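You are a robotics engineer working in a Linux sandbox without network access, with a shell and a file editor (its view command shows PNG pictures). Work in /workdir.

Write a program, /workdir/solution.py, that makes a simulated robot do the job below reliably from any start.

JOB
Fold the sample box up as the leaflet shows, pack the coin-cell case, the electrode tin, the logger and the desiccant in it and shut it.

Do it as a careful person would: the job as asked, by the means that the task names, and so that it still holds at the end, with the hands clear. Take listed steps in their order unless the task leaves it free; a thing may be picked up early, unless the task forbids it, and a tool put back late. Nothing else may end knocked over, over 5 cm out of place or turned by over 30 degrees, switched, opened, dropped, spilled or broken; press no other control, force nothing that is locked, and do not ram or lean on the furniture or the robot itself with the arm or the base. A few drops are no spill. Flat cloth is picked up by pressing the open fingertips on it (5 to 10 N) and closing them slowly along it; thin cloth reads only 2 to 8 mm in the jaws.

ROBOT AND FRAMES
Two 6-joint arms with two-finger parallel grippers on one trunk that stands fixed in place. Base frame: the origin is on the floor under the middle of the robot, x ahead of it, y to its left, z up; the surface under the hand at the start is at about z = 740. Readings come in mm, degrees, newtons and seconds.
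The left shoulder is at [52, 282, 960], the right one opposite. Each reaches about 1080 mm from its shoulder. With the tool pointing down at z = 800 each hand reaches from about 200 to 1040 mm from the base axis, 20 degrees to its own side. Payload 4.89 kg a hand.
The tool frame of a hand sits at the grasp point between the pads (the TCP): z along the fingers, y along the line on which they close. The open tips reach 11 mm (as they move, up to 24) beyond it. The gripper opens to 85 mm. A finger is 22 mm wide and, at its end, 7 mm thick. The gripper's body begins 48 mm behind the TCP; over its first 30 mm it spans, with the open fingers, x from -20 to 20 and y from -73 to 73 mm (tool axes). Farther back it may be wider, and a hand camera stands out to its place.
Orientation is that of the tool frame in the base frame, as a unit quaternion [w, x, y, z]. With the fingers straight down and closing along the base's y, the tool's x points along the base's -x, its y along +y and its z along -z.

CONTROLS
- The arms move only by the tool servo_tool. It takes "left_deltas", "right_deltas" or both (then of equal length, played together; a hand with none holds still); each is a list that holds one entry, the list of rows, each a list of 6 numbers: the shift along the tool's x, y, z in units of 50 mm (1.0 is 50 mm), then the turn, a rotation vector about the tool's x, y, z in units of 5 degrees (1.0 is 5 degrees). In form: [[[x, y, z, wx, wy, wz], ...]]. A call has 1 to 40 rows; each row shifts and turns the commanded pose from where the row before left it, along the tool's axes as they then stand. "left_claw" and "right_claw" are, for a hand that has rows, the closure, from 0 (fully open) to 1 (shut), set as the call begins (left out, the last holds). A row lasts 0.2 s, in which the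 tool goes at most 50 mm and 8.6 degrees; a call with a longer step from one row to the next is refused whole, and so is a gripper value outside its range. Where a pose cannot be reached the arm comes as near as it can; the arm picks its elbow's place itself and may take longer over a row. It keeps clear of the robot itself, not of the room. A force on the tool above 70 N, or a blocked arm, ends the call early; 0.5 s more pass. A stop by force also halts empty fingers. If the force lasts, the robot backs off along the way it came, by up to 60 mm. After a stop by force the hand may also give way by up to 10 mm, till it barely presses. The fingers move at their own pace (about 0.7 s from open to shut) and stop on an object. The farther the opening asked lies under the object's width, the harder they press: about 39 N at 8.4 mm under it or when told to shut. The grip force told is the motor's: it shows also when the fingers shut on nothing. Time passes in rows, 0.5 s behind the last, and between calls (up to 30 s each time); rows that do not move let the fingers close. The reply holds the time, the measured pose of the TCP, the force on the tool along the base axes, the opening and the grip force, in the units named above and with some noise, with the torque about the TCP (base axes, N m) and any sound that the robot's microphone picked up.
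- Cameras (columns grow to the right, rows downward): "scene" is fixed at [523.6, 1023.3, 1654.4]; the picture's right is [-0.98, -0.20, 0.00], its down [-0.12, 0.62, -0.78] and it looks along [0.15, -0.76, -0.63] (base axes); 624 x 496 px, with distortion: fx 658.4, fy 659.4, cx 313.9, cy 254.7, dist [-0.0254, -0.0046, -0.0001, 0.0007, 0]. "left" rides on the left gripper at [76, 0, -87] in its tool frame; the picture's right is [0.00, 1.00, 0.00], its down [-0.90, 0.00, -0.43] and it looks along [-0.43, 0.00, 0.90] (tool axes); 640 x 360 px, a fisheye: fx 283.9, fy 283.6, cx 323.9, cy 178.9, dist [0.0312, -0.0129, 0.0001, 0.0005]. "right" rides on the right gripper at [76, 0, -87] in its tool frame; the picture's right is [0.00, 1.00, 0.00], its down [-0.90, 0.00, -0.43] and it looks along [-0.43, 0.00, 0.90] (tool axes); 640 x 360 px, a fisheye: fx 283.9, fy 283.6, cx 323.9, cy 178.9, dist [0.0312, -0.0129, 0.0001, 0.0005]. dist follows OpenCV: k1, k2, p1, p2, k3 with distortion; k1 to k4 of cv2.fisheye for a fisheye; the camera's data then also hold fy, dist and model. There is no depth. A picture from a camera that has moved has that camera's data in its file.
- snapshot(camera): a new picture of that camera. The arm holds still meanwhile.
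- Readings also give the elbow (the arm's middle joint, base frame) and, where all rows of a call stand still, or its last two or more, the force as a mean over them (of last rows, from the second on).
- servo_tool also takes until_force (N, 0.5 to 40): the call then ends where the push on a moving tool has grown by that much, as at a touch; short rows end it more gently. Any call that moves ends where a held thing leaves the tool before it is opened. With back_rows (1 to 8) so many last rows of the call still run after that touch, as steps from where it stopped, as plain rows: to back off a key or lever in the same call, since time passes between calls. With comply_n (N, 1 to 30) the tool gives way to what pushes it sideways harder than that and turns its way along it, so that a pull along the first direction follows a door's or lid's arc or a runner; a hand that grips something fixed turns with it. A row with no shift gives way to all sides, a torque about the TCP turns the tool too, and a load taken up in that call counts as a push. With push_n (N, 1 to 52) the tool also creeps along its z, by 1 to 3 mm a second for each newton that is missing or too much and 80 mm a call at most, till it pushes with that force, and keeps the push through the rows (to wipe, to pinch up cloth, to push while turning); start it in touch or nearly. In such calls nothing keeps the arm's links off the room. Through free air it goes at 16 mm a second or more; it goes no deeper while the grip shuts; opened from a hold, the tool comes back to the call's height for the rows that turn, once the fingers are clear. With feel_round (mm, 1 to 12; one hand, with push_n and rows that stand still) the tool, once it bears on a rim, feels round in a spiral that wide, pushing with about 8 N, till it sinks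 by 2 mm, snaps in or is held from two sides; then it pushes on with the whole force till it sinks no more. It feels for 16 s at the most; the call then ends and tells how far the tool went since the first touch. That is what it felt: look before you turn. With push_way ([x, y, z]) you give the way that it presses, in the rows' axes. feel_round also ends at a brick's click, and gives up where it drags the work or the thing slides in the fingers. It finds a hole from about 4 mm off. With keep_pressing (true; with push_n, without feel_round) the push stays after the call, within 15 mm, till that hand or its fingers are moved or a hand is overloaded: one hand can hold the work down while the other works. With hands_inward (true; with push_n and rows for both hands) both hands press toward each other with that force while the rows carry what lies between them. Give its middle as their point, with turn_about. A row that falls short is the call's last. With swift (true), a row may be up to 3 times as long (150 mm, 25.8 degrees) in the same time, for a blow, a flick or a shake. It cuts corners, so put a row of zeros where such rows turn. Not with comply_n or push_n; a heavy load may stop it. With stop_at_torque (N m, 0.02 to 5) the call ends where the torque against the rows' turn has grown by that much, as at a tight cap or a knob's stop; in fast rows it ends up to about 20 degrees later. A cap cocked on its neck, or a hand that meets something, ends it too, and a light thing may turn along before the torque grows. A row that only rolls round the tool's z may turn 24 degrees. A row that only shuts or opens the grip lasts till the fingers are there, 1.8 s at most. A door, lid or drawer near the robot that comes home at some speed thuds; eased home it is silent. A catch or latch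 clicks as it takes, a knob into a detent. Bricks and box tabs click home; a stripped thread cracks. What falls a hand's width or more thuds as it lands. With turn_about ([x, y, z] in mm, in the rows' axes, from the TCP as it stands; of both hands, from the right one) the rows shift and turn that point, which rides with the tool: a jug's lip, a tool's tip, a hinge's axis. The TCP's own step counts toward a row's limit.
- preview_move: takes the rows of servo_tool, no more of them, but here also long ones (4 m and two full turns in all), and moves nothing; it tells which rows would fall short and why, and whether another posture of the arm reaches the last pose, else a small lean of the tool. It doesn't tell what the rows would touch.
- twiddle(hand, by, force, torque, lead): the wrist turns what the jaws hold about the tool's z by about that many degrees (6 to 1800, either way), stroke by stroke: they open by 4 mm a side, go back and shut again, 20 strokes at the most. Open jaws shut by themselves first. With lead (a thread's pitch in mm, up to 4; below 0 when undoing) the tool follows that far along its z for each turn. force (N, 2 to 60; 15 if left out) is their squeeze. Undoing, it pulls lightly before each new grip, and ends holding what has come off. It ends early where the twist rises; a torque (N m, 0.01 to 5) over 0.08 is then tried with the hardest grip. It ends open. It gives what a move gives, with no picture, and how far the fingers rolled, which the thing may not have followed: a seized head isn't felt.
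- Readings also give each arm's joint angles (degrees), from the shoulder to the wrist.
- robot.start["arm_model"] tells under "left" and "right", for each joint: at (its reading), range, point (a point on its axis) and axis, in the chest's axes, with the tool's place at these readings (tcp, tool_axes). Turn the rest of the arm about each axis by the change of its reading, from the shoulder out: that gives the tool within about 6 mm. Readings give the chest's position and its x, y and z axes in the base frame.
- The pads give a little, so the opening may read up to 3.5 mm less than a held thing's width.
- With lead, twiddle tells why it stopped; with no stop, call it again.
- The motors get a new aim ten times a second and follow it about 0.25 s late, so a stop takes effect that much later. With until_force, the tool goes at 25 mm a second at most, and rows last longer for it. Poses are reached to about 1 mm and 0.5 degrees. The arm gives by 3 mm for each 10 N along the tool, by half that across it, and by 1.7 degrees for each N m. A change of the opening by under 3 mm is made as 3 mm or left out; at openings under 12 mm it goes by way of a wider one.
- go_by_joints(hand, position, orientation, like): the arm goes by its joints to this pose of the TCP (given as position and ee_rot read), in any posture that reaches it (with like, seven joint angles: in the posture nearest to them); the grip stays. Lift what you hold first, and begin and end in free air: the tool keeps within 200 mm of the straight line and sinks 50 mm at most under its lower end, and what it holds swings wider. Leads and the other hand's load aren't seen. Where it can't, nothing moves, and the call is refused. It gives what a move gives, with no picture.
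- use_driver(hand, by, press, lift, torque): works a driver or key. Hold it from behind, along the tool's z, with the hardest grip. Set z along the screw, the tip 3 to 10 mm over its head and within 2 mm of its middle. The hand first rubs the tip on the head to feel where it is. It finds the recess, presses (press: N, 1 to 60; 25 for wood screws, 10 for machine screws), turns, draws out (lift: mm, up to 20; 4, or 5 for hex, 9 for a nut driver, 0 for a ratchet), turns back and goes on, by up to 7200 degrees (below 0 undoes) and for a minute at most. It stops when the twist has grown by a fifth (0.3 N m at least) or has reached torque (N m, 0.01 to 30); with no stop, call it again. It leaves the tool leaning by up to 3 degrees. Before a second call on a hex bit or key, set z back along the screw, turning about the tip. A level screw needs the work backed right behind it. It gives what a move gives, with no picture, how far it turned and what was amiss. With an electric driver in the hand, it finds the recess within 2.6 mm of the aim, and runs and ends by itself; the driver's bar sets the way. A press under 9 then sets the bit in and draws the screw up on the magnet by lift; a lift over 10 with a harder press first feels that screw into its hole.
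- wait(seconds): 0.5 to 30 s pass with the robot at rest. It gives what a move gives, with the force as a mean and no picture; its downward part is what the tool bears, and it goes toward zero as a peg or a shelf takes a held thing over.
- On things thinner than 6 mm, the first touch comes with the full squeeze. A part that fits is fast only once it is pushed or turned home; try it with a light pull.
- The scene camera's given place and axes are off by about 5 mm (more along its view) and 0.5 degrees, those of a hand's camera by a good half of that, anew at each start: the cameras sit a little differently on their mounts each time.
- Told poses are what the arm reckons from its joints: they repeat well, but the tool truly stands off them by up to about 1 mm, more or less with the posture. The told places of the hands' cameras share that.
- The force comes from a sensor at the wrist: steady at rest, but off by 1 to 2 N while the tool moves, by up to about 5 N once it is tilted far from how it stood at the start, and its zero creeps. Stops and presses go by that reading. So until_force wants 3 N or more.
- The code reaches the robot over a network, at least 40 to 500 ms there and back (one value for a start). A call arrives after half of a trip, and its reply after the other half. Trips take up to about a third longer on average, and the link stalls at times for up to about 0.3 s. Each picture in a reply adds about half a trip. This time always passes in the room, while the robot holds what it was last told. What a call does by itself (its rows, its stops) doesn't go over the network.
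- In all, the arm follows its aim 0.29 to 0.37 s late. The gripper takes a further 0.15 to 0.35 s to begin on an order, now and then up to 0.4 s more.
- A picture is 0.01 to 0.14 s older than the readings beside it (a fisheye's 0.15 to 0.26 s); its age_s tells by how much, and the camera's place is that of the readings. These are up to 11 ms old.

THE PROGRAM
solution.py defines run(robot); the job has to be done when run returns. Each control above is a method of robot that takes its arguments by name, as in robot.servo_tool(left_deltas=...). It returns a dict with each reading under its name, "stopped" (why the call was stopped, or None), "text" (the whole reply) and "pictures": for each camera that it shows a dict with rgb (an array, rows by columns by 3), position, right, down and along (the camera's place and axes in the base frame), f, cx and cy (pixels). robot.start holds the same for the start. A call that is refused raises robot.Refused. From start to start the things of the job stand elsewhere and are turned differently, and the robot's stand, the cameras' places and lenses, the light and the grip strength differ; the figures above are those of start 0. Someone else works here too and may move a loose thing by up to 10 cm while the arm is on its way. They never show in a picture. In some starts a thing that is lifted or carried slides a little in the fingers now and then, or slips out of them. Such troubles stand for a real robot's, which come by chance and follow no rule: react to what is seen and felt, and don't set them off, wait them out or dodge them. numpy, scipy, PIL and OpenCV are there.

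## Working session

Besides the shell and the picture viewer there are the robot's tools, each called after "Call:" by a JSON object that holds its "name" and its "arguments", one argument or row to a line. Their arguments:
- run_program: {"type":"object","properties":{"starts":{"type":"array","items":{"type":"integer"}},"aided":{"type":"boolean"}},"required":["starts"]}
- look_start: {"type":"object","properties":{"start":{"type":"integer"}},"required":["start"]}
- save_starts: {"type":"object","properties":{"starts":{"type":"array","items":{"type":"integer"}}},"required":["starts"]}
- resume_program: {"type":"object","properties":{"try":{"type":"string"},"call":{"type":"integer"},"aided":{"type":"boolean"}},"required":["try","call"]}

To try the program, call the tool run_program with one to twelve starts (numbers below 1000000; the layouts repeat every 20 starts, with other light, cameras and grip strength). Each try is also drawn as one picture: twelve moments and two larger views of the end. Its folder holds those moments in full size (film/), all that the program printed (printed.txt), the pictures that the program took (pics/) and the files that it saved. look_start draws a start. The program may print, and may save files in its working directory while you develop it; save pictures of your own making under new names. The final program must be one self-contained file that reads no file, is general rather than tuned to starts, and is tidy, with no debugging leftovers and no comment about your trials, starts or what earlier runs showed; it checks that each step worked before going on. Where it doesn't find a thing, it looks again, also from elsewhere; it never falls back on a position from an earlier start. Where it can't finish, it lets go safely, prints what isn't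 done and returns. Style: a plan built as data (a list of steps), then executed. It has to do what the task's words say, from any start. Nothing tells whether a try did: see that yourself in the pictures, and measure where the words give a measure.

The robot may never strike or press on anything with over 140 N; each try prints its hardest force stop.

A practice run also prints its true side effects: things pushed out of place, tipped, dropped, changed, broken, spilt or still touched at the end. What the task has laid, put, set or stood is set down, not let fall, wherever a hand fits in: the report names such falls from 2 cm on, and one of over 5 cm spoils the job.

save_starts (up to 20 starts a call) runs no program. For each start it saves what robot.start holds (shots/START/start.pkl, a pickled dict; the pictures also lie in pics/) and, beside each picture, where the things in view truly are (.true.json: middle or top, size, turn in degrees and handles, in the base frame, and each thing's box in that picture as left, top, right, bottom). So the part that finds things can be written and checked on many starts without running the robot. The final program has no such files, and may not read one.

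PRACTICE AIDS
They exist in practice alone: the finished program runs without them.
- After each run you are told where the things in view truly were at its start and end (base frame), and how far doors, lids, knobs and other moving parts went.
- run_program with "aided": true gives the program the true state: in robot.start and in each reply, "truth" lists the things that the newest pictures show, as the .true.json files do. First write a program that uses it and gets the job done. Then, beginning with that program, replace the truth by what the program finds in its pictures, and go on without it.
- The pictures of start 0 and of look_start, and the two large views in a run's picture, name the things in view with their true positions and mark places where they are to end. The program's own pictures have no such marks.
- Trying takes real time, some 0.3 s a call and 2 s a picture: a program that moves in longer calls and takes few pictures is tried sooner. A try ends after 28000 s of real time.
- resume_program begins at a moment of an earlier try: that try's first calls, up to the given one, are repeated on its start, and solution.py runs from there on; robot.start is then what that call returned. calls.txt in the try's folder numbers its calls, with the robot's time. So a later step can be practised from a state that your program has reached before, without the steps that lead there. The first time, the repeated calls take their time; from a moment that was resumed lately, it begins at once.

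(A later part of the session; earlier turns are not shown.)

```bash
cd /workdir; cat src/a_* src/b_*
```

```text
"""Folds the sample box as its leaflet shows, packs the four things and shuts the lid.

All work is laid out in the box's frame: the origin lies on the bench under the middle of the base, Y points to the
lid, X away from the robot and Z up. The hand at the lid's end is the back hand, the other one the front hand.
Lengths are in mm, angles in degrees, forces in N.
"""
from collections import namedtuple

import cv2
import numpy as np
from scipy.ndimage import distance_transform_edt, label, map_coordinates
from scipy.optimize import least_squares
from scipy.spatial import ConvexHull
from scipy.spatial.transform import Rotation

BENCH_Z = 740.0
CARD = 2.8
TIP = 23.8
EX, EY, EZ = np.eye(3)
HANDS = ("left", "right")


class Trouble(Exception):
    """A step did not go as it should."""


def sin(a):
    return np.sin(np.radians(a))


def cos(a):
    return np.cos(np.radians(a))


def vec(*v):
    return np.array(v, float)


def turn(axis, angle):
    return Rotation.from_rotvec(np.radians(angle) * np.asarray(axis, float)).as_matrix()


def turn_between(a, b):
    return np.degrees(Rotation.from_matrix(a.T @ b).as_rotvec())


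def wrap(angle, period=360):
    return (angle + period / 2) % period - period / 2


def tips_drawn_back(gap):
    """How much less far the open fingertips reach than the shut ones."""
    return TIP - np.interp(gap, (15, 30, 42, 55, 70, 85), (TIP, 23.2, 22, 20, 16.3, 11))


# ---------------------------------------------------------------- the box

Panel = namedtuple("Panel", "parent pivot axis outline")


def rectangle(x0, x1, y0, y1):
    return [(x0, y0), (x1, y0), (x1, y1), (x0, y1)]


def cutting_pattern():
    """The panels of the blank, each with its crease and its outline as it lies flat."""
    panels = {
        "base": Panel(None, (0, 0), EX, rectangle(-84, 84, -89, 89)),
        "front wall": Panel("base", (0, -89), -EX, rectangle(-84, 84, -140, -89)),
        "wall top": Panel("front wall", (0, -140), -EX, rectangle(-81, 81, -146.7, -140)),
        "inner wall": Panel("wall top", (0, -146.7), -EX, [(-81, -146.7), (81, -146.7), (78.3, -196), (-78.3, -196)]),
        "back wall": Panel("base", (0, 89), EX, rectangle(-84, 84, 89, 140.3)),
        "lid": Panel("back wall", (0, 140.3), EX, rectangle(-79.6, 79.6, 140.3, 308.2)),
        "flap": Panel("lid", (0, 308.2), EX, [(-74, 308.2), (74, 308.2), (63, 351), (-63, 351)]),
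    }
    ear = [(86, 85.8), (133, 85.8), (133, 125), (122.3, 146), (86, 146)]
    wing = [(79.6, 145), (90, 149.5), (101, 159), (112, 174.5), (122, 193.5), (122, 284.7), (79.6, 302)]
    for side, s in SIDES.items():
        panels[f"{side} side"] = Panel("base", (84 * s, 0), -EY * s, rectangle(84 * s, 135 * s, -85.8, 85.8))
        panels[f"{side} wing"] = Panel("lid", (79.6 * s, 0), -EY * s, [(x * s, y) for x, y in wing])
        panels[f"{side} tab"] = Panel("inner wall", (0, -196), -EX, rectangle(28 * s, 64 * s, -199, -196))
        for end, e in ENDS.items():
            outline = [(x * s, y * e) for x, y in ear]
            panels[f"{side} {end} ear"] = Panel(f"{side} side", (0, 85.8 * e), EX * e, outline)
    return panels


SIDES = {"far": 1, "near": -1}
ENDS = {"back": 1, "front": -1}
PANELS = cutting_pattern()


class Box:
    """Where the box stands on the bench and how far each crease is folded."""

    def __init__(self, x, y, yaw, angles=None, mirror=None):
        self.pose = vec(x, y, yaw)
        self.angles = dict(angles or dict.fromkeys(PANELS, 0.0))
        self.mirror = mirror or (1 if cos(yaw) > 0 else -1)
        self.origin = vec(x, y, BENCH_Z)
        self.axes = turn(EZ, yaw) * [self.mirror, 1, 1]

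    def changed(self, pose=None, angles=()):
        return Box(*(self.pose if pose is None else pose), {**self.angles, **dict(angles)}, self.mirror)

    def world(self, points):
        return self.origin + np.asarray(points, float) @ self.axes.T

    def local(self, points):
        return (np.asarray(points, float) - self.origin) @ self.axes

    def frames(self):
        """For each panel, the axes and the shift that take it from the flat pattern into the base frame."""
        frames = {None: (self.axes, self.origin + EZ * CARD / 2)}
        for name, panel in PANELS.items():
            axes, shift = frames[panel.parent]
            fold, pivot = turn(panel.axis, self.angles[name]), vec(*panel.pivot, 0)
            frames[name] = (axes @ fold, shift + axes @ (pivot - fold @ pivot))
        return frames

    def corners(self):
        """The corners of all panels as they stand, in the box's frame."""
        frames = self.frames()
        return self.local([frames[n][0] @ (*c, 0) + frames[n][1] for n, panel in PANELS.items() for c in panel.outline])


BENCH_FRAME = Box(0, 0, 0)


# ---------------------------------------------------------------- seeing

# Warmth is log(red / blue) above the bench's: it tells the surfaces apart whatever the shading.
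BENCH, WHITE, BROWN = 0.0, 0.25, 0.7


def opened(mask):
    return cv2.morphologyEx(mask.astype(np.uint8), cv2.MORPH_OPEN, np.ones((3, 3))) > 0


def grown(mask):
    return cv2.dilate(mask.astype(np.uint8), np.ones((3, 3)), borderValue=1) > 0


class View:
    """A hand camera's picture, as colour measures that are NaN where the bench is hidden by something dark."""

    def __init__(self, hand, picture, gap, references):
        self.hand, self.picture = hand, picture
        self.mount(np.zeros(6))
        red, green, blue = np.log(cv2.GaussianBlur(picture["rgb"].astype(np.float32), (0, 0), 0.6) + 4).T
        measures = np.stack([red - blue, green - (red + blue) / 2, (red + green + blue) / 3]).transpose(0, 2, 1)
        clear = ~self.fingers(gap)
        if hand not in references:
            references[hand] = self.bench_colour(measures[:, clear & (measures[2] > 3.9)])
        measures -= references[hand][:, None, None]
        glaring = picture["rgb"].max(2) > 240
        measures[0, glaring] = np.maximum(measures[0, glaring], WHITE)
        dark = (measures[2] < -0.85) & (np.abs(measures[0] - WHITE) < 0.4) & (measures[1] < 0.2)
        self.covered = grown(~clear | opened(measures[2] < -2))
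        measures[:, ~clear | grown(opened(dark))] = np.nan
        self.warmth, self.green, self.light = measures

    @staticmethod
    def bench_colour(pixels):
        """The bench is the coolest colour that covers a good part of the picture."""
        counts, edges = np.histogram(pixels[0], 60, (-0.9, 0.6))
        counts = np.convolve(counts, np.ones(3), "same")
        first = np.argmax(counts > 0.35 * counts.max())
        peak = edges[first + counts[first:first + 5].argmax()]
        return np.median(pixels[:, np.abs(pixels[0] - peak) < 0.07], axis=1)

    def mount(self, error):
        """Corrects the camera's told place by a shift and a turn in its own axes."""
        told = np.array([self.picture[k] for k in ("right", "down", "along")], float).T
        told = Rotation.from_matrix(told).as_matrix()
        self.place = self.picture["position"] + told @ error[:3]
        self.axes = told @ Rotation.from_rotvec(np.radians(error[3:])).as_matrix()

    def fingers(self, gap):
        """The pixels covered by this hand's own fingers."""
        mask = np.zeros(self.picture["rgb"].shape[:2], np.uint8)
        tip = TIP - tips_drawn_back(gap)
        right, down, along = EY, vec(-0.903, 0, -0.43), vec(-0.43, 0, 0.903)
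        for s in (1, -1):
            levels = [(tip + 1, 12, gap / 2 - 1, gap / 2 + 9), (tip - 36, 13, gap / 2 - 1, gap / 2 + 20),
                      (tip - 43, 20, gap / 2 - 1, gap / 2 + 28), (-62, 20, 5, 68)]
            for pair in zip(levels, levels[1:]):
                corners = np.array([(x, s * y, z) for z, half, *ys in pair for y in ys for x in (-half, half)])
                seen = (corners - (76, 0, -87)) @ np.array([right, down, along]).T
                cv2.fillConvexPoly(mask, cv2.convexHull(self.lens(seen).astype(np.int32)), 1)
        return mask > 0

    def spread(self, angle):
        return angle * np.polyval([*self.picture["dist"][::-1], 1], angle ** 2)

    def lens(self, seen):
        p = self.picture
        radius = np.hypot(seen[..., 0], seen[..., 1]) + 1e-9
        scale = self.spread(np.minimum(np.arctan2(radius, seen[..., 2]), 1.5)) / radius
        return seen[..., :2] * scale[..., None] * (p["f"], p["fy"]) + (p["cx"], p["cy"])

    def project(self, points):
        return self.lens((points - self.place) @ self.axes)

    def rays(self, pixels):
        p = self.picture
        flat = (pixels - vec(p["cx"], p["cy"])) / (p["f"], p["fy"])
        radius = np.linalg.norm(flat, axis=-1, keepdims=True) + 1e-9
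        angles = np.linspace(0, 1.5, 600)
        angle = np.interp(radius, self.spread(angles), angles)
        return np.concatenate([flat / radius * np.sin(angle), np.cos(angle)], -1) @ self.axes.T

    def on_plane(self, pixels, height):
        rays = self.rays(pixels)
        return (self.place + rays * (BENCH_Z + height - self.place[2]) / rays[..., 2:])[..., :2]

    def read(self, pixels, image=None, order=1):
        image = self.warmth if image is None else image.astype(np.float32)
        return map_coordinates(image, [pixels[..., 1], pixels[..., 0]], order=order, cval=np.nan)


class Slab:
    """A panel as a solid: its bounding planes with their colours, and marks along the rims of both faces."""

    def __init__(self, name):
        corners = np.array([(*c, 0) for c in PANELS[name].outline], float)
        creases = [p for n, p in PANELS.items() if p.parent and name in (n, p.parent)]
        planes, marks = [(*EZ, CARD / 2, BROWN), (*-EZ, CARD / 2, WHITE)], []
        for a, b in zip(corners, np.roll(corners, -1, 0)):
            length = np.linalg.norm(b - a)
            way = (b - a) / length
            out = np.cross(way, EZ) * np.sign(np.cross(way, EZ) @ (a - corners.mean(0)))
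            creased = any(np.abs(np.cross([a, b] - vec(*p.pivot, 0), p.axis)).max() < 0.1 for p in creases)
            planes.append((*out, out @ a, WHITE if creased else BROWN))
            marks += [(*(a + way * u + EZ * z), *way) for u in np.arange(3, length - 2, 5) for z in (CARD / 2, -CARD / 2)]
        planes, marks = np.array(planes), np.array(marks)
        self.normals, self.offsets, self.colours = planes[:, :3], planes[:, 3], planes[:, 4]
        self.marks, self.ways = marks[:, :3], marks[:, 3:]
        self.middle = corners.mean(0)
        self.radius = np.linalg.norm(corners - self.middle, axis=1).max() + CARD


SLABS = {name: Slab(name) for name in PANELS}


def render(view, box, rays):
    """The warmth and the distance that the box's model shows along these rays."""
    colour, depth = np.full(len(rays), BENCH), np.full(len(rays), np.inf)
    frames = box.frames()
    for name, slab in SLABS.items():
        axes, shift = frames[name]
        eye = (view.place - shift) @ axes
        sight = axes @ (slab.middle - eye)
        near = np.nonzero(sight @ sight - (rays @ sight) ** 2 < slab.radius ** 2)[0]
        slope = rays[near] @ (axes @ slab.normals.T) + 1e-12
        reach = (slab.offsets - slab.normals @ eye) / slope
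        entry = np.where(slope < 0, reach, 0)
        hit = (entry.max(1) < np.where(slope > 0, reach, np.inf).min(1)) & (entry.max(1) < depth[near])
        depth[near[hit]], colour[near[hit]] = entry[hit].max(1), slab.colours[entry[hit].argmax(1)]
    return colour, depth


class Edges:
    """The model's colour edges that a view shows, each matched with the nearest such edge in the picture."""

    def __init__(self, view, box, reach):
        frames = box.frames()
        self.view = view
        self.owner = np.concatenate([np.full(len(s.marks), i) for i, s in enumerate(SLABS.values())])
        self.marks = np.concatenate([s.marks for s in SLABS.values()])
        points = self.points(frames)
        pixels = view.project(points)
        along = view.project(points + np.concatenate([s.ways @ frames[n][0].T for n, s in SLABS.items()])) - pixels
        across = along[:, ::-1] * (1, -1) / (np.linalg.norm(along, axis=1, keepdims=True) + 1e-9)
        probes = pixels[:, None] + across[:, None] * vec(-2.5, -0.2, 0.2, 2.5)[:, None]
        colour, depth = (a.reshape(-1, 4) for a in render(view, box, view.rays(probes).reshape(-1, 3)))
        keep = (colour[:, 0] == colour[:, 1]) & (colour[:, 1] != colour[:, 2]) & (colour[:, 2] == colour[:, 3])
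        keep &= np.abs(depth[:, 1:3].min(1) - np.linalg.norm(points - view.place, axis=1)) < 3
        keep &= np.isfinite(view.read(probes)).all(1)
        pixels, across, before, after = pixels[keep], across[keep], colour[keep, :1], colour[keep, 3:]

        steps = np.arange(-reach - 3, reach + 4)
        rise = (view.read(pixels[:, None] + across[:, None] * steps[:, None]) - before) / (after - before)
        windows = np.lib.stride_tricks.sliding_window_view(np.nan_to_num(rise, nan=9), 7, axis=1)
        misfit = np.abs(windows - (0, 0, 0.15, 0.5, 0.85, 1, 1)).mean(2)
        best = (misfit + 0.01 * np.abs(steps[3:-3])).argmin(1)
        window = windows[np.arange(len(best)), best]
        low, high = window[:, :2].mean(1), window[:, 5:].mean(1)
        found = (misfit[np.arange(len(best)), best] < 0.35) & (high - low > 0.4)
        offset = steps[3:-3][best] + 1.5 - (window[:, 2:5].sum(1) - 3 * low) / np.maximum(high - low, 0.4)

        self.expected = int(keep.sum())
        self.owner, self.marks, self.across = self.owner[keep][found], self.marks[keep][found], across[found]
        self.targets = (pixels + across * offset[:, None])[found]

    def points(self, frames):
        axes, shifts = (np.array([frames[name][i] for name in SLABS])[self.owner] for i in (0, 1))
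        return np.einsum("nij,nj->ni", axes, self.marks) + shifts

    def errors(self, frames):
        return ((self.view.project(self.points(frames)) - self.targets) * self.across).sum(1)


def fit_box(views, box, creases=(), mounts=None, reaches=(10, 5, 3)):
    """Fits the box's place, these creases and, if given, the cameras' mounts to the edges in the views.

    Gives the box and the share of its edges that were found where they belong.
    """
    start = np.r_[box.pose, [box.angles[c] for c in creases], np.zeros(12 if mounts else 0)]
    slack = np.r_[30, 30, 10, [15] * len(creases), [1.5, 1.5, 1.5, 0.15, 0.15, 0.15] * (2 if mounts else 0)]

    def model(values):
        if mounts:
            mounts.update(zip(HANDS, values[-12:].reshape(2, 6)))
            for view in views:
                view.mount(mounts[view.hand])
        return box.changed(values[:3], zip(creases, values[3:]))

    def errors(values, soft):
        frames = model(values).frames()
        raw = np.concatenate([e.errors(frames) for e in edges])
        return np.r_[np.sign(raw) * soft * np.sqrt(np.log1p((raw / soft) ** 2)), (values - start) / slack]

    values = start
    for reach in reaches:
        edges = [Edges(view, model(values), reach) for view in views]
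        values = least_squares(errors, values, args=(reach / 5,), x_scale=slack, max_nfev=12, ftol=1e-4).x
    frames = model(values).frames()
    close = sum((np.abs(e.errors(frames)) < 1.5).sum() for e in edges)
    return model(values), close / max(40, sum(e.expected for e in edges))


def pixel_grid(view, stride):
    rows, columns = np.nonzero(np.isfinite(view.warmth[::stride, ::stride]))
    return np.c_[columns, rows] * stride, view.warmth[rows * stride, columns * stride]


def mismatch(seen, drawn):
    return np.minimum(np.abs(seen - drawn), 0.25)


def best_match(views, boxes):
    """Of several states of the box, the one whose colours match the views best."""
    costs = np.zeros(len(boxes))
    for view in views:
        pixels, seen = pixel_grid(view, 3)
        rays = view.rays(pixels)
        costs += [mismatch(seen, render(view, box, rays)[0]).sum() for box in boxes]
    return boxes[int(costs.argmin())]


def search_box(views, box, span, turns):
    """Tries the box at all places within the span and at these turns, for the best match of its colours."""
    samples = []
    for view in views:
        rays = view.rays(pixel_grid(view, 6)[0])
        colour, depth = render(view, box, rays)
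        hit = np.nonzero(np.isfinite(depth))[0]
        hit = hit[::len(hit) // 250 + 1]
        samples.append((box.local(view.place + rays[hit] * depth[hit, None]), colour[hit]))
    for step, angles in ((span / 10, turns), (span / 40, np.arange(-4, 4.1, 1))):
        offsets = np.arange(-10, 11) * step
        shifts = np.array([(x, y, 0) for x in offsets for y in offsets])
        gains = np.zeros((len(angles), len(shifts)))
        for i, angle in enumerate(angles):
            for view, (points, colour) in zip(views, samples):
                placed = box.changed(box.pose + EZ * angle).world(points) + shifts[:, None]
                seen = view.read(view.project(placed), order=0)
                gains[i] += np.nansum(0.17 - mismatch(seen, colour), axis=1)
        i, j = np.unravel_index(gains.argmax(), gains.shape)
        box = box.changed(box.pose + shifts[j] + EZ * angles[i])
    return box


def follow_box(views, box, creases=()):
    """Fits the box where it was, and looks for it round about if it doesn't fit well there."""
    fitted, share = fit_box(views, box, creases)
    if share < 0.8:
        moved, its_share = fit_box(views, search_box(views, box, 120, np.arange(-40, 41, 8)), creases)
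        if its_share > share + 0.1:
            return moved, its_share
    return fitted, share


def read_creases(views, box, expected):
    """Measures the creases that were meant to go to the expected angles."""
    pose = follow_box(views, box.changed(angles=expected))[0].pose
    stages = [{c: box.angles[c] + k * (a - box.angles[c]) for c, a in expected.items()} for k in (1, 0.75, 0.5, 0.25, 0)]
    box = best_match(views, [box.changed(pose, stage) for stage in stages])
    creases = [crease for crease in expected if crease != "wall top"]  # That strip is too narrow to measure.
    for crease in creases:
        angles = [box.angles[crease], *range(-50 if "ear" in crease else 0, 121, 10)]
        box = best_match(views, [box.changed(angles={crease: a}) for a in angles])
    return follow_box(views, box, creases)


def read_lid(view, box):
    """Measures a lid that is nearly shut by how far its edge stands above the front wall."""
    guesses = [box] + [box.changed(angles={"lid": slope - box.angles["back wall"]}) for slope in (177, 174, 170, 165)]
    return max((fit_box([view], guess, ["lid"], reaches=(5, 3)) for guess in guesses), key=lambda fit: fit[1])[0]


class Thing:
    """One of the things to be packed, with its size, the test for its colour and its place in the box."""

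    def __init__(self, name, size, coloured, slot):
        self.name, self.size, self.coloured, self.slot = name, vec(*size), coloured, vec(*slot)
        self.round = size[0] == size[1]
        rim = np.array([(cos(a), sin(a)) for a in range(0, 360, 15)])
        outline = rim if self.round else rim / np.abs(rim).max(1)[:, None]
        self.solid = np.array([(x / 2, y / 2, z) for x, y in outline for z in (0, 1)]) * size
        self.radius = np.linalg.norm(self.solid[:, :2], axis=1).max()
        # Only the top shows its colour where the walls are shaded or, like the tin's, mirror the bench.
        self.looks = [self.solid[1::2]] + [self.solid] * (not self.round)

    def points(self, pose, shape=None):
        return (self.solid if shape is None else shape) @ turn(EZ, pose[2]).T + (pose[0], pose[1], BENCH_Z)

    def sightings(self, view):
        """The poses (x, y, yaw) at which a blob has this thing's colour and outline, each with its likely error."""
        mask = cv2.morphologyEx(self.coloured(view).astype(np.uint8), cv2.MORPH_CLOSE, np.ones((3, 3)))
        ways = np.array([(cos(a), sin(a)) for a in range(0, 360, 15)]).T
        for contour in cv2.findContours(mask, cv2.RETR_LIST, cv2.CHAIN_APPROX_NONE)[0]:
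            pixels = contour[:, 0]
            if len(pixels) < 40 or cv2.contourArea(contour, True) > 0 or view.covered[pixels[:, 1], pixels[:, 0]].mean() > 0.05:
                continue
            middle, extent, _ = cv2.minAreaRect(view.on_plane(pixels, self.size[2] * 0.75).astype(np.float32))
            within_reach = 250 < middle[0] < 1100 and abs(middle[1]) < 700
            if not (within_reach and 0.8 < max(extent) / self.size[0] < 1.6 and 0.8 < min(extent) / self.size[1] < 1.9):
                continue
            reach = (pixels @ ways).max(0) + 0.5
            fits = [least_squares(lambda pose: (view.project(self.points(pose, shape)) @ ways).max(0) - reach,
                                  (*middle, yaw), diff_step=1e-4, max_nfev=20)
                    for shape in self.looks for yaw in (30, 90, 150)]
            fit = min(fits, key=lambda f: f.cost)
            sight = vec(*fit.x[:2], BENCH_Z) - view.place
            grain = sight @ sight / -sight[2] / view.picture["f"]
            if fit.fun.std() < 0.5 + 1 / grain and abs(fit.fun.mean()) < 1 + 1.5 / grain:
                yield fit.x, grain * (1 + fit.fun.std())


THINGS = CASE, TIN, LOGGER, DESICCANT = (
    Thing("coin-cell case", (75, 51, 17), lambda v: v.warmth < -0.3, (-30.5, 30)),
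    Thing("electrode tin", (53, 53, 18), lambda v: opened((np.abs(v.warmth - 0.29) < 0.16) & (v.green < 0.1)), (41.5, 30)),
    Thing("logger", (66, 34, 16), lambda v: v.green > 0.2, (-30, -30)),
    Thing("desiccant", (50, 36, 17), lambda v: (v.warmth > 0.3) & (v.green < 0.1 * v.warmth - 0.075), (38, -30)),
)


class Area:
    """A convex area round these points of a box's frame."""

    def __init__(self, points):
        self.sides = ConvexHull(np.asarray(points, float)[:, :2]).equations

    def distance(self, box, points):
        """How far points of the base frame lie outside it."""
        return (box.local(points)[..., :2] @ self.sides[:, :2].T + self.sides[:, 2]).max(-1)


class Bench:
    """How far each point lies from the bench's rim and from all that stands on it, but for the job's own things."""

    CELL = 4
    GRID = np.stack(np.mgrid[200:1200:CELL, -800:800:CELL, BENCH_Z:BENCH_Z + 1], -1)[:, :, 0]

    def __init__(self, views, box, places):
        seen = votes = 0
        for view in views:
            pixels = view.project(self.GRID)
            warmth, green, light = (view.read(pixels, image) for image in (view.warmth, view.green, view.light))
            seen = seen + np.isfinite(warmth)
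            votes = votes + ((np.abs(warmth) < 0.12) & (np.abs(green) < 0.08) & (light > -0.6))
        bare = opened(votes > 0.35 * seen)
        ours = Area(box.corners()).distance(box, self.GRID) < 8
        for thing, place in places.items():
            ours |= np.linalg.norm(self.GRID[..., :2] - place[:2], axis=-1) < thing.radius + 36
        parts = label(bare | ours)[0]
        bare &= parts == np.bincount(parts[bare]).argmax()
        free = (bare | ours) & (Area(self.GRID[bare]).distance(BENCH_FRAME, self.GRID) <= 0.1)
        free = ~opened(~free)
        self.map = self.CELL * (distance_transform_edt(free) - distance_transform_edt(~free))

    def room(self, points):
        cells = (np.asarray(points)[..., :2] - self.GRID[0, 0, :2]) / self.CELL
        return map_coordinates(self.map, np.moveaxis(cells, -1, 0), order=1, cval=-100)
```

```bash
cd /workdir; cat src/c_* src/d_*
```

```text
# ---------------------------------------------------------------- moving

# The tip is the middle of the shut fingertips; step is the longest shift in one row on the way there.
Pose = namedtuple("Pose", "tip axes step", defaults=(None, 45))


def at(x, y, z, axes=None, step=45):
    return Pose(vec(x, y, z), axes, step)


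def slowly(pose, step):
    return pose._replace(step=step)


def tool(camera=180, lean=0, toward=0):
    """Fingers down with the camera at this bearing, then leaned with the wrist toward the other bearing."""
    return turn((-sin(toward), cos(toward), 0), lean) @ turn(EZ, camera - 180) @ np.diag([-1.0, 1, -1])


SHOULDERS = {"left": vec(60, 420), "right": vec(60, -420)}
REACH = 895


def overstretch(hand, points):
    """How far these points of the base frame lie beyond the arm's easy reach over the bench."""
    return np.maximum(np.linalg.norm(np.asarray(points)[..., :2] - SHOULDERS[hand], axis=-1) - REACH, 0)


class Arms:
    """Moves the hands through poses that are given in the frame of a box."""

    STIFFNESS = 2.7

    def __init__(self, robot):
        self.robot, self.state = robot, robot.start
        self.frame = BENCH_FRAME
        self.aims = {hand: self.measured(hand) for hand in HANDS}
        self.pinned, self.clicks = {}, 0

    def measured(self, hand):
        w, *xyz = self.state[f"{hand}_ee_rot"]
        return vec(*self.state[f"{hand}_position"]), Rotation.from_quat([*xyz, w]).as_matrix()

    def world(self, pose, frame=None):
        frame = frame or self.frame
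        axes = frame.axes @ pose.axes * [1, frame.mirror, 1]
        return frame.world(pose.tip) - axes[:, 2] * TIP, axes

    def local(self, place, axes):
        return Pose(self.frame.local(place + axes[:, 2] * TIP), self.frame.axes.T @ axes * [1, self.frame.mirror, 1])

    def taken_from(self, frame, pose):
        return slowly(self.local(*self.world(pose, frame)), pose.step)

    def tip(self, hand):
        return self.local(*self.measured(hand)).tip

    def aim(self, hand):
        return self.local(*self.aims[hand])

    def force(self, hand):
        return self.frame.axes.T @ self.state[f"{hand}_contact_force"]

    def gap(self, hand):
        return self.state[f"{hand}_finger_gap"]

    def above(self, hand, height, step=45):
        x, y, z = self.aim(hand).tip
        return at(x, y, max(z, height), step=step)

    def stay(self, hand, rows):
        return [self.aim(hand)] * rows

    def unloaded(self, hand):
        """The measured pose, less what the arm gives under its load."""
        place, axes = self.measured(hand)
        force = vec(*self.state[f"{hand}_contact_force"])
        return place - force / self.STIFFNESS * (np.linalg.norm(force) > 6), axes

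    def settle(self, hand):
        """Counts the hand's next moves from where it is measured to be."""
        self.aims[hand] = self.unloaded(hand)

    def pin(self, hand, pose):
        """Keeps the hand aimed at this pose while the other one works."""
        self.pinned[hand] = self.world(pose)

    def path(self, hand, way, swing):
        poses, last = [], self.aim(hand)
        for pose in way:
            spin = np.zeros(3) if pose.axes is None else turn_between(last.axes, pose.axes)
            shift = pose.tip - last.tip
            rows = int(np.ceil(max(np.linalg.norm(shift) / pose.step, np.linalg.norm(spin) / swing, 0.5) - 1e-6))
            poses += [Pose(last.tip + shift * k / rows, last.axes @ turn(spin, k / rows)) for k in range(1, rows + 1)]
            last = poses[-1]
        return poses

    def rows(self, hand, poses, count):
        rows = []
        for place, axes in map(self.world, poses):
            before, held = self.aims[hand]
            rows.append([*map(float, held.T @ (place - before) / 50), *map(float, turn_between(held, axes) / 5)])
            self.aims[hand] = (place, axes)
        return [rows + [[0.0] * 6] * (count - len(rows))]

    def move(self, hand, way, gap=None, **options):
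        return self.move_both({hand: way}, {} if gap is None else {hand: gap}, **options)

    def move_both(self, ways, gaps=(), swing=8.5, carrying=False, touch=None):
        """Plays the ways together. Tells whether they were ended by a touch of the force asked for."""
        self.pinned = {hand: aim for hand, aim in self.pinned.items() if hand not in ways}
        paths = {hand: self.path(hand, way, swing) for hand, way in ways.items()}
        options = {f"{hand}_claw": float(np.clip(1 - gap / 85, 0, 1)) for hand, gap in dict(gaps).items()}
        if touch:
            options["until_force"] = touch
        while paths:
            for hand, aim in self.pinned.items():
                if np.linalg.norm(aim[0] - self.aims[hand][0]) > 0.1:
                    paths[hand] = self.path(hand, [self.local(*aim)], swing)
            done = min(40, max(map(len, paths.values())))
            deltas = {f"{hand}_deltas": self.rows(hand, path[:done], done) for hand, path in paths.items()}
            self.state = self.robot.servo_tool(**deltas, **options)
            self.clicks += self.state["text"].count("click")
            stop = self.state["stopped"]
            if not stop and any(np.linalg.norm(self.unloaded(h)[0] - self.aims[h][0]) > 15 for h in paths):
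                stop = "a pose is out of reach"
            if stop:
                for hand in HANDS:
                    self.settle(hand)
                if "as much as was asked" in stop:
                    return True
                if carrying or "left the tool" not in stop:
                    raise Trouble(stop)
                done = int(stop.split("row ")[1].split()[0]) - 1
                paths = {hand: self.path(hand, path[done:] or path[-1:], 8.55) for hand, path in paths.items()}
            else:
                paths = {hand: path[done:] for hand, path in paths.items() if path[done:]}
        return False


# ---------------------------------------------------------------- keeping track

SURVEY = [(440, 230, 300, 180), (620, 200, 300, 90), (590, 390, 300, 180), (770, 330, 300, 180)]
SECOND_SURVEY = [(500, 480, 280, 180), (780, 480, 280, 180), (600, 160, 280, 180), (560, 300, 280, 100)]


class Job:
    """What is known of the bench, the box and the things, and the looks that keep it up to date."""

    def __init__(self, robot):
        self.robot, self.arms = robot, Arms(robot)
        self.references, self.mounts = {}, {hand: np.zeros(6) for hand in HANDS}
        self.box = self.bench = self.back = self.front = None
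        self.expected, self.places = {}, {}

    def adopt(self, box):
        for thing in filter(self.packed, THINGS):
            x, y, yaw = self.places[thing]
            self.places[thing] = vec(*box.world(self.box.local((x, y, 0)))[:2], yaw + box.pose[2] - self.box.pose[2])
        self.box = self.arms.frame = box
        self.back, self.front = HANDS[::box.mirror]

    def angle(self, crease):
        return self.box.angles[crease]

    def over(self, x, y, z, bearing=180, step=45):
        """A pose with the fingers down over a point of the base frame."""
        return self.arms.taken_from(BENCH_FRAME, at(x, y, z, tool(bearing), step))

    def see(self, hand):
        view = View(hand, self.robot.snapshot(camera=hand)["pictures"][hand], self.arms.gap(hand), self.references)
        view.mount(self.mounts[hand])
        return view

    def lift_hands(self, height):
        arms = self.arms
        ways = {h: [arms.above(h, 15, step=12), arms.above(h, height)] for h in HANDS}
        arms.move_both(ways, {h: 20 for h in HANDS if arms.gap(h) < 12})

    def park_other(self, hand):
        """Takes the other hand out to its own side."""
        other, side = ("right", -1) if hand == "left" else ("left", 1)
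        spot = self.over(600, 420 * side, 230)
        if np.linalg.norm(self.arms.aim(other).tip - spot.tip) > 20:
            self.arms.move(other, [self.arms.above(other, 230), spot])
        return other

    def see_over_lid(self):
        """A picture from low behind the box, in which a lid that isn't quite down stands out against the bench."""
        self.arms.move(self.back, [at(0, 260, 110, tool(180, 40, 90))] * 3)
        return self.see(self.back)

    def see_from(self, x, half_span, height, bearing=180, y=0.0):
        """Pictures from both hands, held to either side of a point."""
        self.lift_hands(min(height, 200 if self.box and self.angle("back wall") > 15 else 120))
        ways = {hand: [self.over(x, y + half_span * s, height, bearing * s)] * 3 for hand, s in zip(HANDS, (1, -1))}
        self.arms.move_both(ways, dict.fromkeys(HANDS, 85))
        return [self.see(hand) for hand in HANDS]

    def spot_things(self, views):
        """Notes where the things are. Gives those that were seen."""
        seen = []
        for thing in THINGS:
            sightings = [s for view in views for s in thing.sightings(view) if s[1] < (6 if thing.round else 9)]
            if sightings:
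                self.places[thing] = min(sightings, key=lambda s: s[1])[0]
                seen.append(thing)
        return seen

    def survey(self):
        """Finds the blank and the things, maps the bench and works out how the cameras sit on the hands."""
        views = []
        for stations in (SURVEY, SECOND_SURVEY):
            views += [view for station in stations for view in self.see_from(*station)]
            guesses = [search_box(views[2:], Box(640, 0, yaw), 240, np.arange(-88, 89, 8)) for yaw in (0, 180)]
            box = max((fit_box(views, guess) for guess in guesses), key=lambda fit: fit[1])[0]
            box, share = fit_box(views, Box(*box.pose), mounts=self.mounts)
            self.spot_things(views)
            if share > 0.6 and len(self.places) == len(THINGS):
                break
        if share < 0.6:
            self.mounts = {hand: np.zeros(6) for hand in HANDS}
            raise Trouble("the blank is not in sight")
        self.box = box
        self.adopt(box)
        self.bench = Bench(views, box, self.places)

    def look(self, focus):
        """Measures the box, the creases last worked on and the things, from either side of Y = focus."""
        x, y, _ = self.box.world((0, focus, 0))
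        raised = max(self.angle("back wall"), self.expected.get("back wall", 0)) > 15
        self.lift_hands(220 if raised else 120)
        views = []
        for station in ((x - 25, 215, 260 if raised else 220), (x - 70, 170, 300)):
            views += self.see_from(*station, y=y)
            box, share = read_creases(views, self.box, self.expected) if self.expected else follow_box(views, self.box)
            if share > 0.5:
                break
        if share < 0.35:
            raise Trouble("the box is not in sight")
        self.adopt(box)
        self.expected = {}
        if self.angle("lid") < 60:
            self.spot_things(views)
        else:
            self.adopt(read_lid(self.see_over_lid(), box))

    def confirm(self, hand):
        """Makes sure, with this hand's camera, that the box is still where it was."""
        box, share = follow_box([self.see(hand)], self.box)
        if share > 0.35 and (np.abs(box.pose - self.box.pose) > (8, 8, 3)).any():
            self.adopt(box)
            raise Trouble("the box has been moved")

    def packed(self, thing):
        """Whether a thing lies in the box, clear of where the wings and the flap come down."""
        if thing not in self.places:
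            return False
        x, y, _ = self.box.local(thing.points(self.places[thing])).T
        return np.abs(x).max() < 75 and y.min() > -70 and y.max() < 88


# ---------------------------------------------------------------- handling the things

GRIP_HEIGHT, CARRY_HEIGHT, OVER_LID = 4, 80, 190
BESIDE_LID = 138
WALLS = [point for u in range(-80, 81, 5) for point in ((83, u, 0), (-83, u, 0), (u, -81, 0), (u, 85, 0))]


def find(job, thing):
    """Looks for a thing from all round the bench."""
    job.places.pop(thing, None)
    x, y, _ = job.box.pose
    for station in [(x, 300, 280, 180, y), (x, 130, 280, 180, y), *SURVEY, *SECOND_SURVEY]:
        if thing in job.spot_things(job.see_from(*station)):
            return
    raise Trouble(f"the {thing.name} is not in sight")


Grip = namedtuple("Grip", "room neighbour bearing width")


def best_grip(job, thing):
    """The grip across the thing if the fingers have room for it, else the roomiest one."""
    x, y, yaw = job.places[thing]
    obstacles = {other: other.points(place) for other, place in job.places.items() if other is not thing}
    if job.angle("inner wall") > 60:
        obstacles[None] = job.box.world(WALLS)
    ways = [(yaw, thing.size[1]), (yaw + 90, thing.size[0])]
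    grips = []
    for bearing, width in [(b, thing.size[0]) for b in (180, 150, 210, 120, 240, 90)] if thing.round else ways:
        grip = Grip(3, None, 180 + wrap(bearing, 180), width)
        for other, points in obstacles.items():
            local = np.abs((points[:, :2] - (x, y)) @ turn(EZ, bearing)[:2, :2])
            room = (local - (11, width / 2 + 18)).max(1).min()
            grip = grip._replace(room=room, neighbour=other) if room < grip.room else grip
        grips.append(grip)
    return max(grips, key=lambda grip: grip.room)


def hover(job, thing):
    """Brings a hand over a thing, as seen from close above. Gives the hand and its grip."""
    arms = job.arms
    for _ in range(4):
        if thing not in job.places:
            find(job, thing)
        place, bearing = job.places[thing][:2], best_grip(job, thing).bearing
        hand = HANDS[int(place[1] < 0)]
        job.park_other(hand)
        out = place - SHOULDERS[hand]
        nearby = SHOULDERS[hand] + out * min(1, (REACH - 45) / np.linalg.norm(out))
        height = OVER_LID if job.angle("back wall") > 15 else 100
        way = [arms.above(hand, height), job.over(*nearby, height, bearing)] + [job.over(*place, 100, bearing)] * 3
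        arms.move(hand, way, gap=85)
        if thing not in job.spot_things([job.see(hand)]):
            find(job, thing)
        elif np.linalg.norm(job.places[thing][:2] - place) < 20:
            return hand, best_grip(job, thing)
    raise Trouble(f"the {thing.name} doesn't show from close by")


def set_down(job, hand, floor):
    """Lowers what the hand holds till it stands, and lets go."""
    arms = job.arms
    x, y, _ = arms.aim(hand).tip
    arms.move(hand, [at(x, y, floor + 28, step=25)], carrying=True)
    arms.settle(hand)
    arms.move(hand, [at(x, y, floor + GRIP_HEIGHT - 2, step=5)], touch=5)
    arms.move(hand, arms.stay(hand, 4) + [arms.above(hand, 40, step=15)] + [arms.above(hand, 110)] * 3, arms.gap(hand) + 7)


def pick_up(job, thing, hand, grip):
    arms = job.arms
    x, y, _ = job.places[thing]
    arms.settle(hand)
    arms.move(hand, [job.over(x, y, 66, grip.bearing)] * 2, gap=min(grip.width + 14, 85))
    if arms.move(hand, [job.over(x, y, GRIP_HEIGHT, grip.bearing, 5)], touch=8):
        raise Trouble(f"the fingers met something beside the {thing.name}")
    arms.move(hand, arms.stay(hand, 4), gap=grip.width - 9)
    if abs(arms.gap(hand) - grip.width + 1) > 5:
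        arms.move(hand, arms.stay(hand, 3), gap=min(arms.gap(hand) + 14, 85))
        raise Trouble(f"the {thing.name} is not in the fingers")


def carry(job, thing, hand, grip, way, floor):
    """Picks up the thing under the hand, takes it along the way and sets it down."""
    arms = job.arms
    pick_up(job, thing, hand, grip)
    yaw, start = job.places.pop(thing)[2], arms.aim(hand)
    way = [arms.above(hand, 20, step=10), arms.above(hand, way[0].tip[2], step=30)] + [slowly(pose, 30) for pose in way]
    try:
        arms.move(hand, way, carrying=True)
        set_down(job, hand, floor)
    except Trouble:
        if abs(arms.gap(hand) - grip.width + 1) < 4:
            arms.move(hand, [arms.above(hand, OVER_LID), at(*start.tip[:2], OVER_LID, start.axes)])
            set_down(job, hand, 0)
        raise
    turned = turn_between(arms.world(way[-1])[1].T, arms.world(start)[1].T)[2]
    job.places[thing] = vec(*job.box.world(way[-1].tip)[:2], yaw + turned)
    job.spot_things([job.see(hand)])


def set_aside(job, thing, areas):
    """Moves a thing to the nearest free spot that is well outside these areas."""
    hand, grip = hover(job, thing)
    place = job.places[thing]
    spots = Bench.GRID[::3, ::3].reshape(-1, 3)
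    free = (job.bench.room(spots) > thing.radius + 30) & (overstretch(hand, spots) == 0)
    free &= (np.abs(spots[:, 1]) < 580) & (spots[:, 1] * place[1] > 0)
    for box, area in areas:
        free &= area.distance(box, spots) > thing.radius + 20
    for other, its_place in job.places.items():
        if other is not thing:
            free &= np.linalg.norm(spots[:, :2] - its_place[:2], axis=1) > thing.radius + other.radius + 30
    if not free.any():
        raise Trouble(f"there is no free spot for the {thing.name}")
    x, y, _ = min(spots[free], key=lambda spot: np.linalg.norm(spot[:2] - place[:2]))
    carry(job, thing, hand, grip, [job.over(x, y, 30, grip.bearing)], 0)


def pack(job, things):
    """Packs the first of these things that isn't in the box, going round the raised lid."""
    thing = next(thing for thing in things if not job.packed(thing))
    hand, grip = hover(job, thing)
    if job.packed(thing):
        return
    if grip.room < 0 and grip.neighbour and not job.packed(grip.neighbour):
        set_aside(job, grip.neighbour, [(job.box, work_area(job))])
        hand, grip = hover(job, thing)
    axes = tool() if grip.width == thing.size[1] else tool(90 if hand == job.back else -90)
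    x, y, _ = job.box.local((*job.places[thing][:2], BENCH_Z))
    side = 1 if x > 40 else -1
    detour = [(side * max(side * x, BESIDE_LID), y), (side * BESIDE_LID, thing.slot[1])] if y > 90 else []
    carry(job, thing, hand, grip, [at(*point, CARRY_HEIGHT, axes) for point in (*detour, thing.slot)], CARD)


# ---------------------------------------------------------------- making room

# Where the fingers need bare bench for each fold.
FINGER_SPOTS = {
    **{f"{side} side": [(166 * s, -22), (166 * s, 32)] for side, s in SIDES.items()},
    **{f"{side} {end} ear": [(148 * s, 115 * e)] for side, s in SIDES.items() for end, e in ENDS.items()},
    **{f"{side} wing": [(152 * s, 228), (152 * s, 282)] for side, s in SIDES.items()},
    "front wall": [(-26, -229), (26, -229)],
    "flap": [(-26, 382), (26, 382)],
}


def finger_spots(job):
    """Those of the folds that are still to come."""
    spots = [(x, y, 0) for crease, spots in FINGER_SPOTS.items() if job.angle(crease) < 30 for x, y in spots]
    return np.array(spots + [(0, 0, 0)], float)


def work_area(job):
    return Area([*job.box.corners(), *finger_spots(job)])


def in_the_way(job, areas):
    return [thing for thing, place in job.places.items()
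            if any(area.distance(box, thing.points(place)).min() < 6 for box, area in areas)]


def clear_away(job, areas):
    """Sets aside the things within these areas. Tells whether there were any."""
    things = in_the_way(job, areas)
    for thing in things:
        set_aside(job, thing, areas + [(job.box, work_area(job))])
    return bool(things)


def awkwardness(job, box):
    """The work goes best with the blank square to the robot, within reach, and with bench under all fingers."""
    spots = finger_spots(job)
    points = box.world(spots)
    room = job.bench.room(points).min()
    beyond = np.where(spots[:, 1] > -50, overstretch(job.back, points), overstretch(job.front, points)).max()
    askew, aside = abs(wrap(box.pose[2], 180)), abs(box.world((0, 76, 0))[1])
    return 3 * max(0, 14 - room) + 3 * beyond + 2 * max(0, askew - 3) + 0.3 * max(0, aside - 60)


def route(start, end, count):
    return [start.changed(start.pose + (end.pose - start.pose) * k / count) for k in range(1, count + 1)]


def swept(job, target):
    """The areas that have to be clear for the box to go to the target and be worked on there."""
    footprint = Area(job.box.corners())
    return [(box, footprint) for box in route(job.box, target, 5) if target is not job.box] + [(target, work_area(job))]


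def best_place(job):
    """Where the box is to stand: where it is, unless another place is clearly better."""
    box = job.box
    now = awkwardness(job, box)
    if now < 30:
        return box
    square = box.pose[2] - wrap(box.pose[2], 180)
    options = [box.changed((x, y, square + yaw))
               for x in range(440, 820, 8) for y in range(-200, 201, 20) for yaw in (-7, -3, 0, 3, 7)]
    costs = np.array([awkwardness(job, b) + 0.03 * np.abs(b.pose - box.pose).sum() for b in options])
    good = np.argsort(costs)[:250]
    best = options[min(good, key=lambda i: costs[i] + 15 * len(in_the_way(job, swept(job, options[i]))))]
    return best if awkwardness(job, best) < now - 20 else box


def slide_box(job, target):
    """Takes the box by a side that stands up and slides it over the bench."""
    arms, hand = job.arms, job.back
    side = max(SIDES, key=lambda side: job.angle(f"{side} side") > 60)
    handle = at(SIDES[side] * (84 + 30 * cos(job.angle(f"{side} side"))), 30, 30, tool(90), 20)
    other = job.park_other(hand)
    arms.move(hand, [at(*handle.tip[:2], 100, handle.axes)], gap=34)
    job.confirm(other)
    arms.settle(hand)
    arms.move(hand, [handle])
    arms.move(hand, arms.stay(hand, 4), gap=0)
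    rows = int(max(np.abs(target.pose - job.box.pose) / (10, 10, 2))) + 1
    try:
        arms.move(hand, [arms.taken_from(box, handle) for box in route(job.box, target, rows)])
    finally:
        job.adopt(target)
    arms.move(hand, arms.stay(hand, 4) + [arms.above(hand, 100)], gap=30)


def make_room(job, focus):
    """Sees to it that the box stands well and that nothing lies where the fingers go."""
    for _ in range(3):
        target = best_place(job)
        if clear_away(job, swept(job, target)):
            job.look(focus)
        if target is job.box:
            return
        slide_box(job, target)
        job.look(focus)
```

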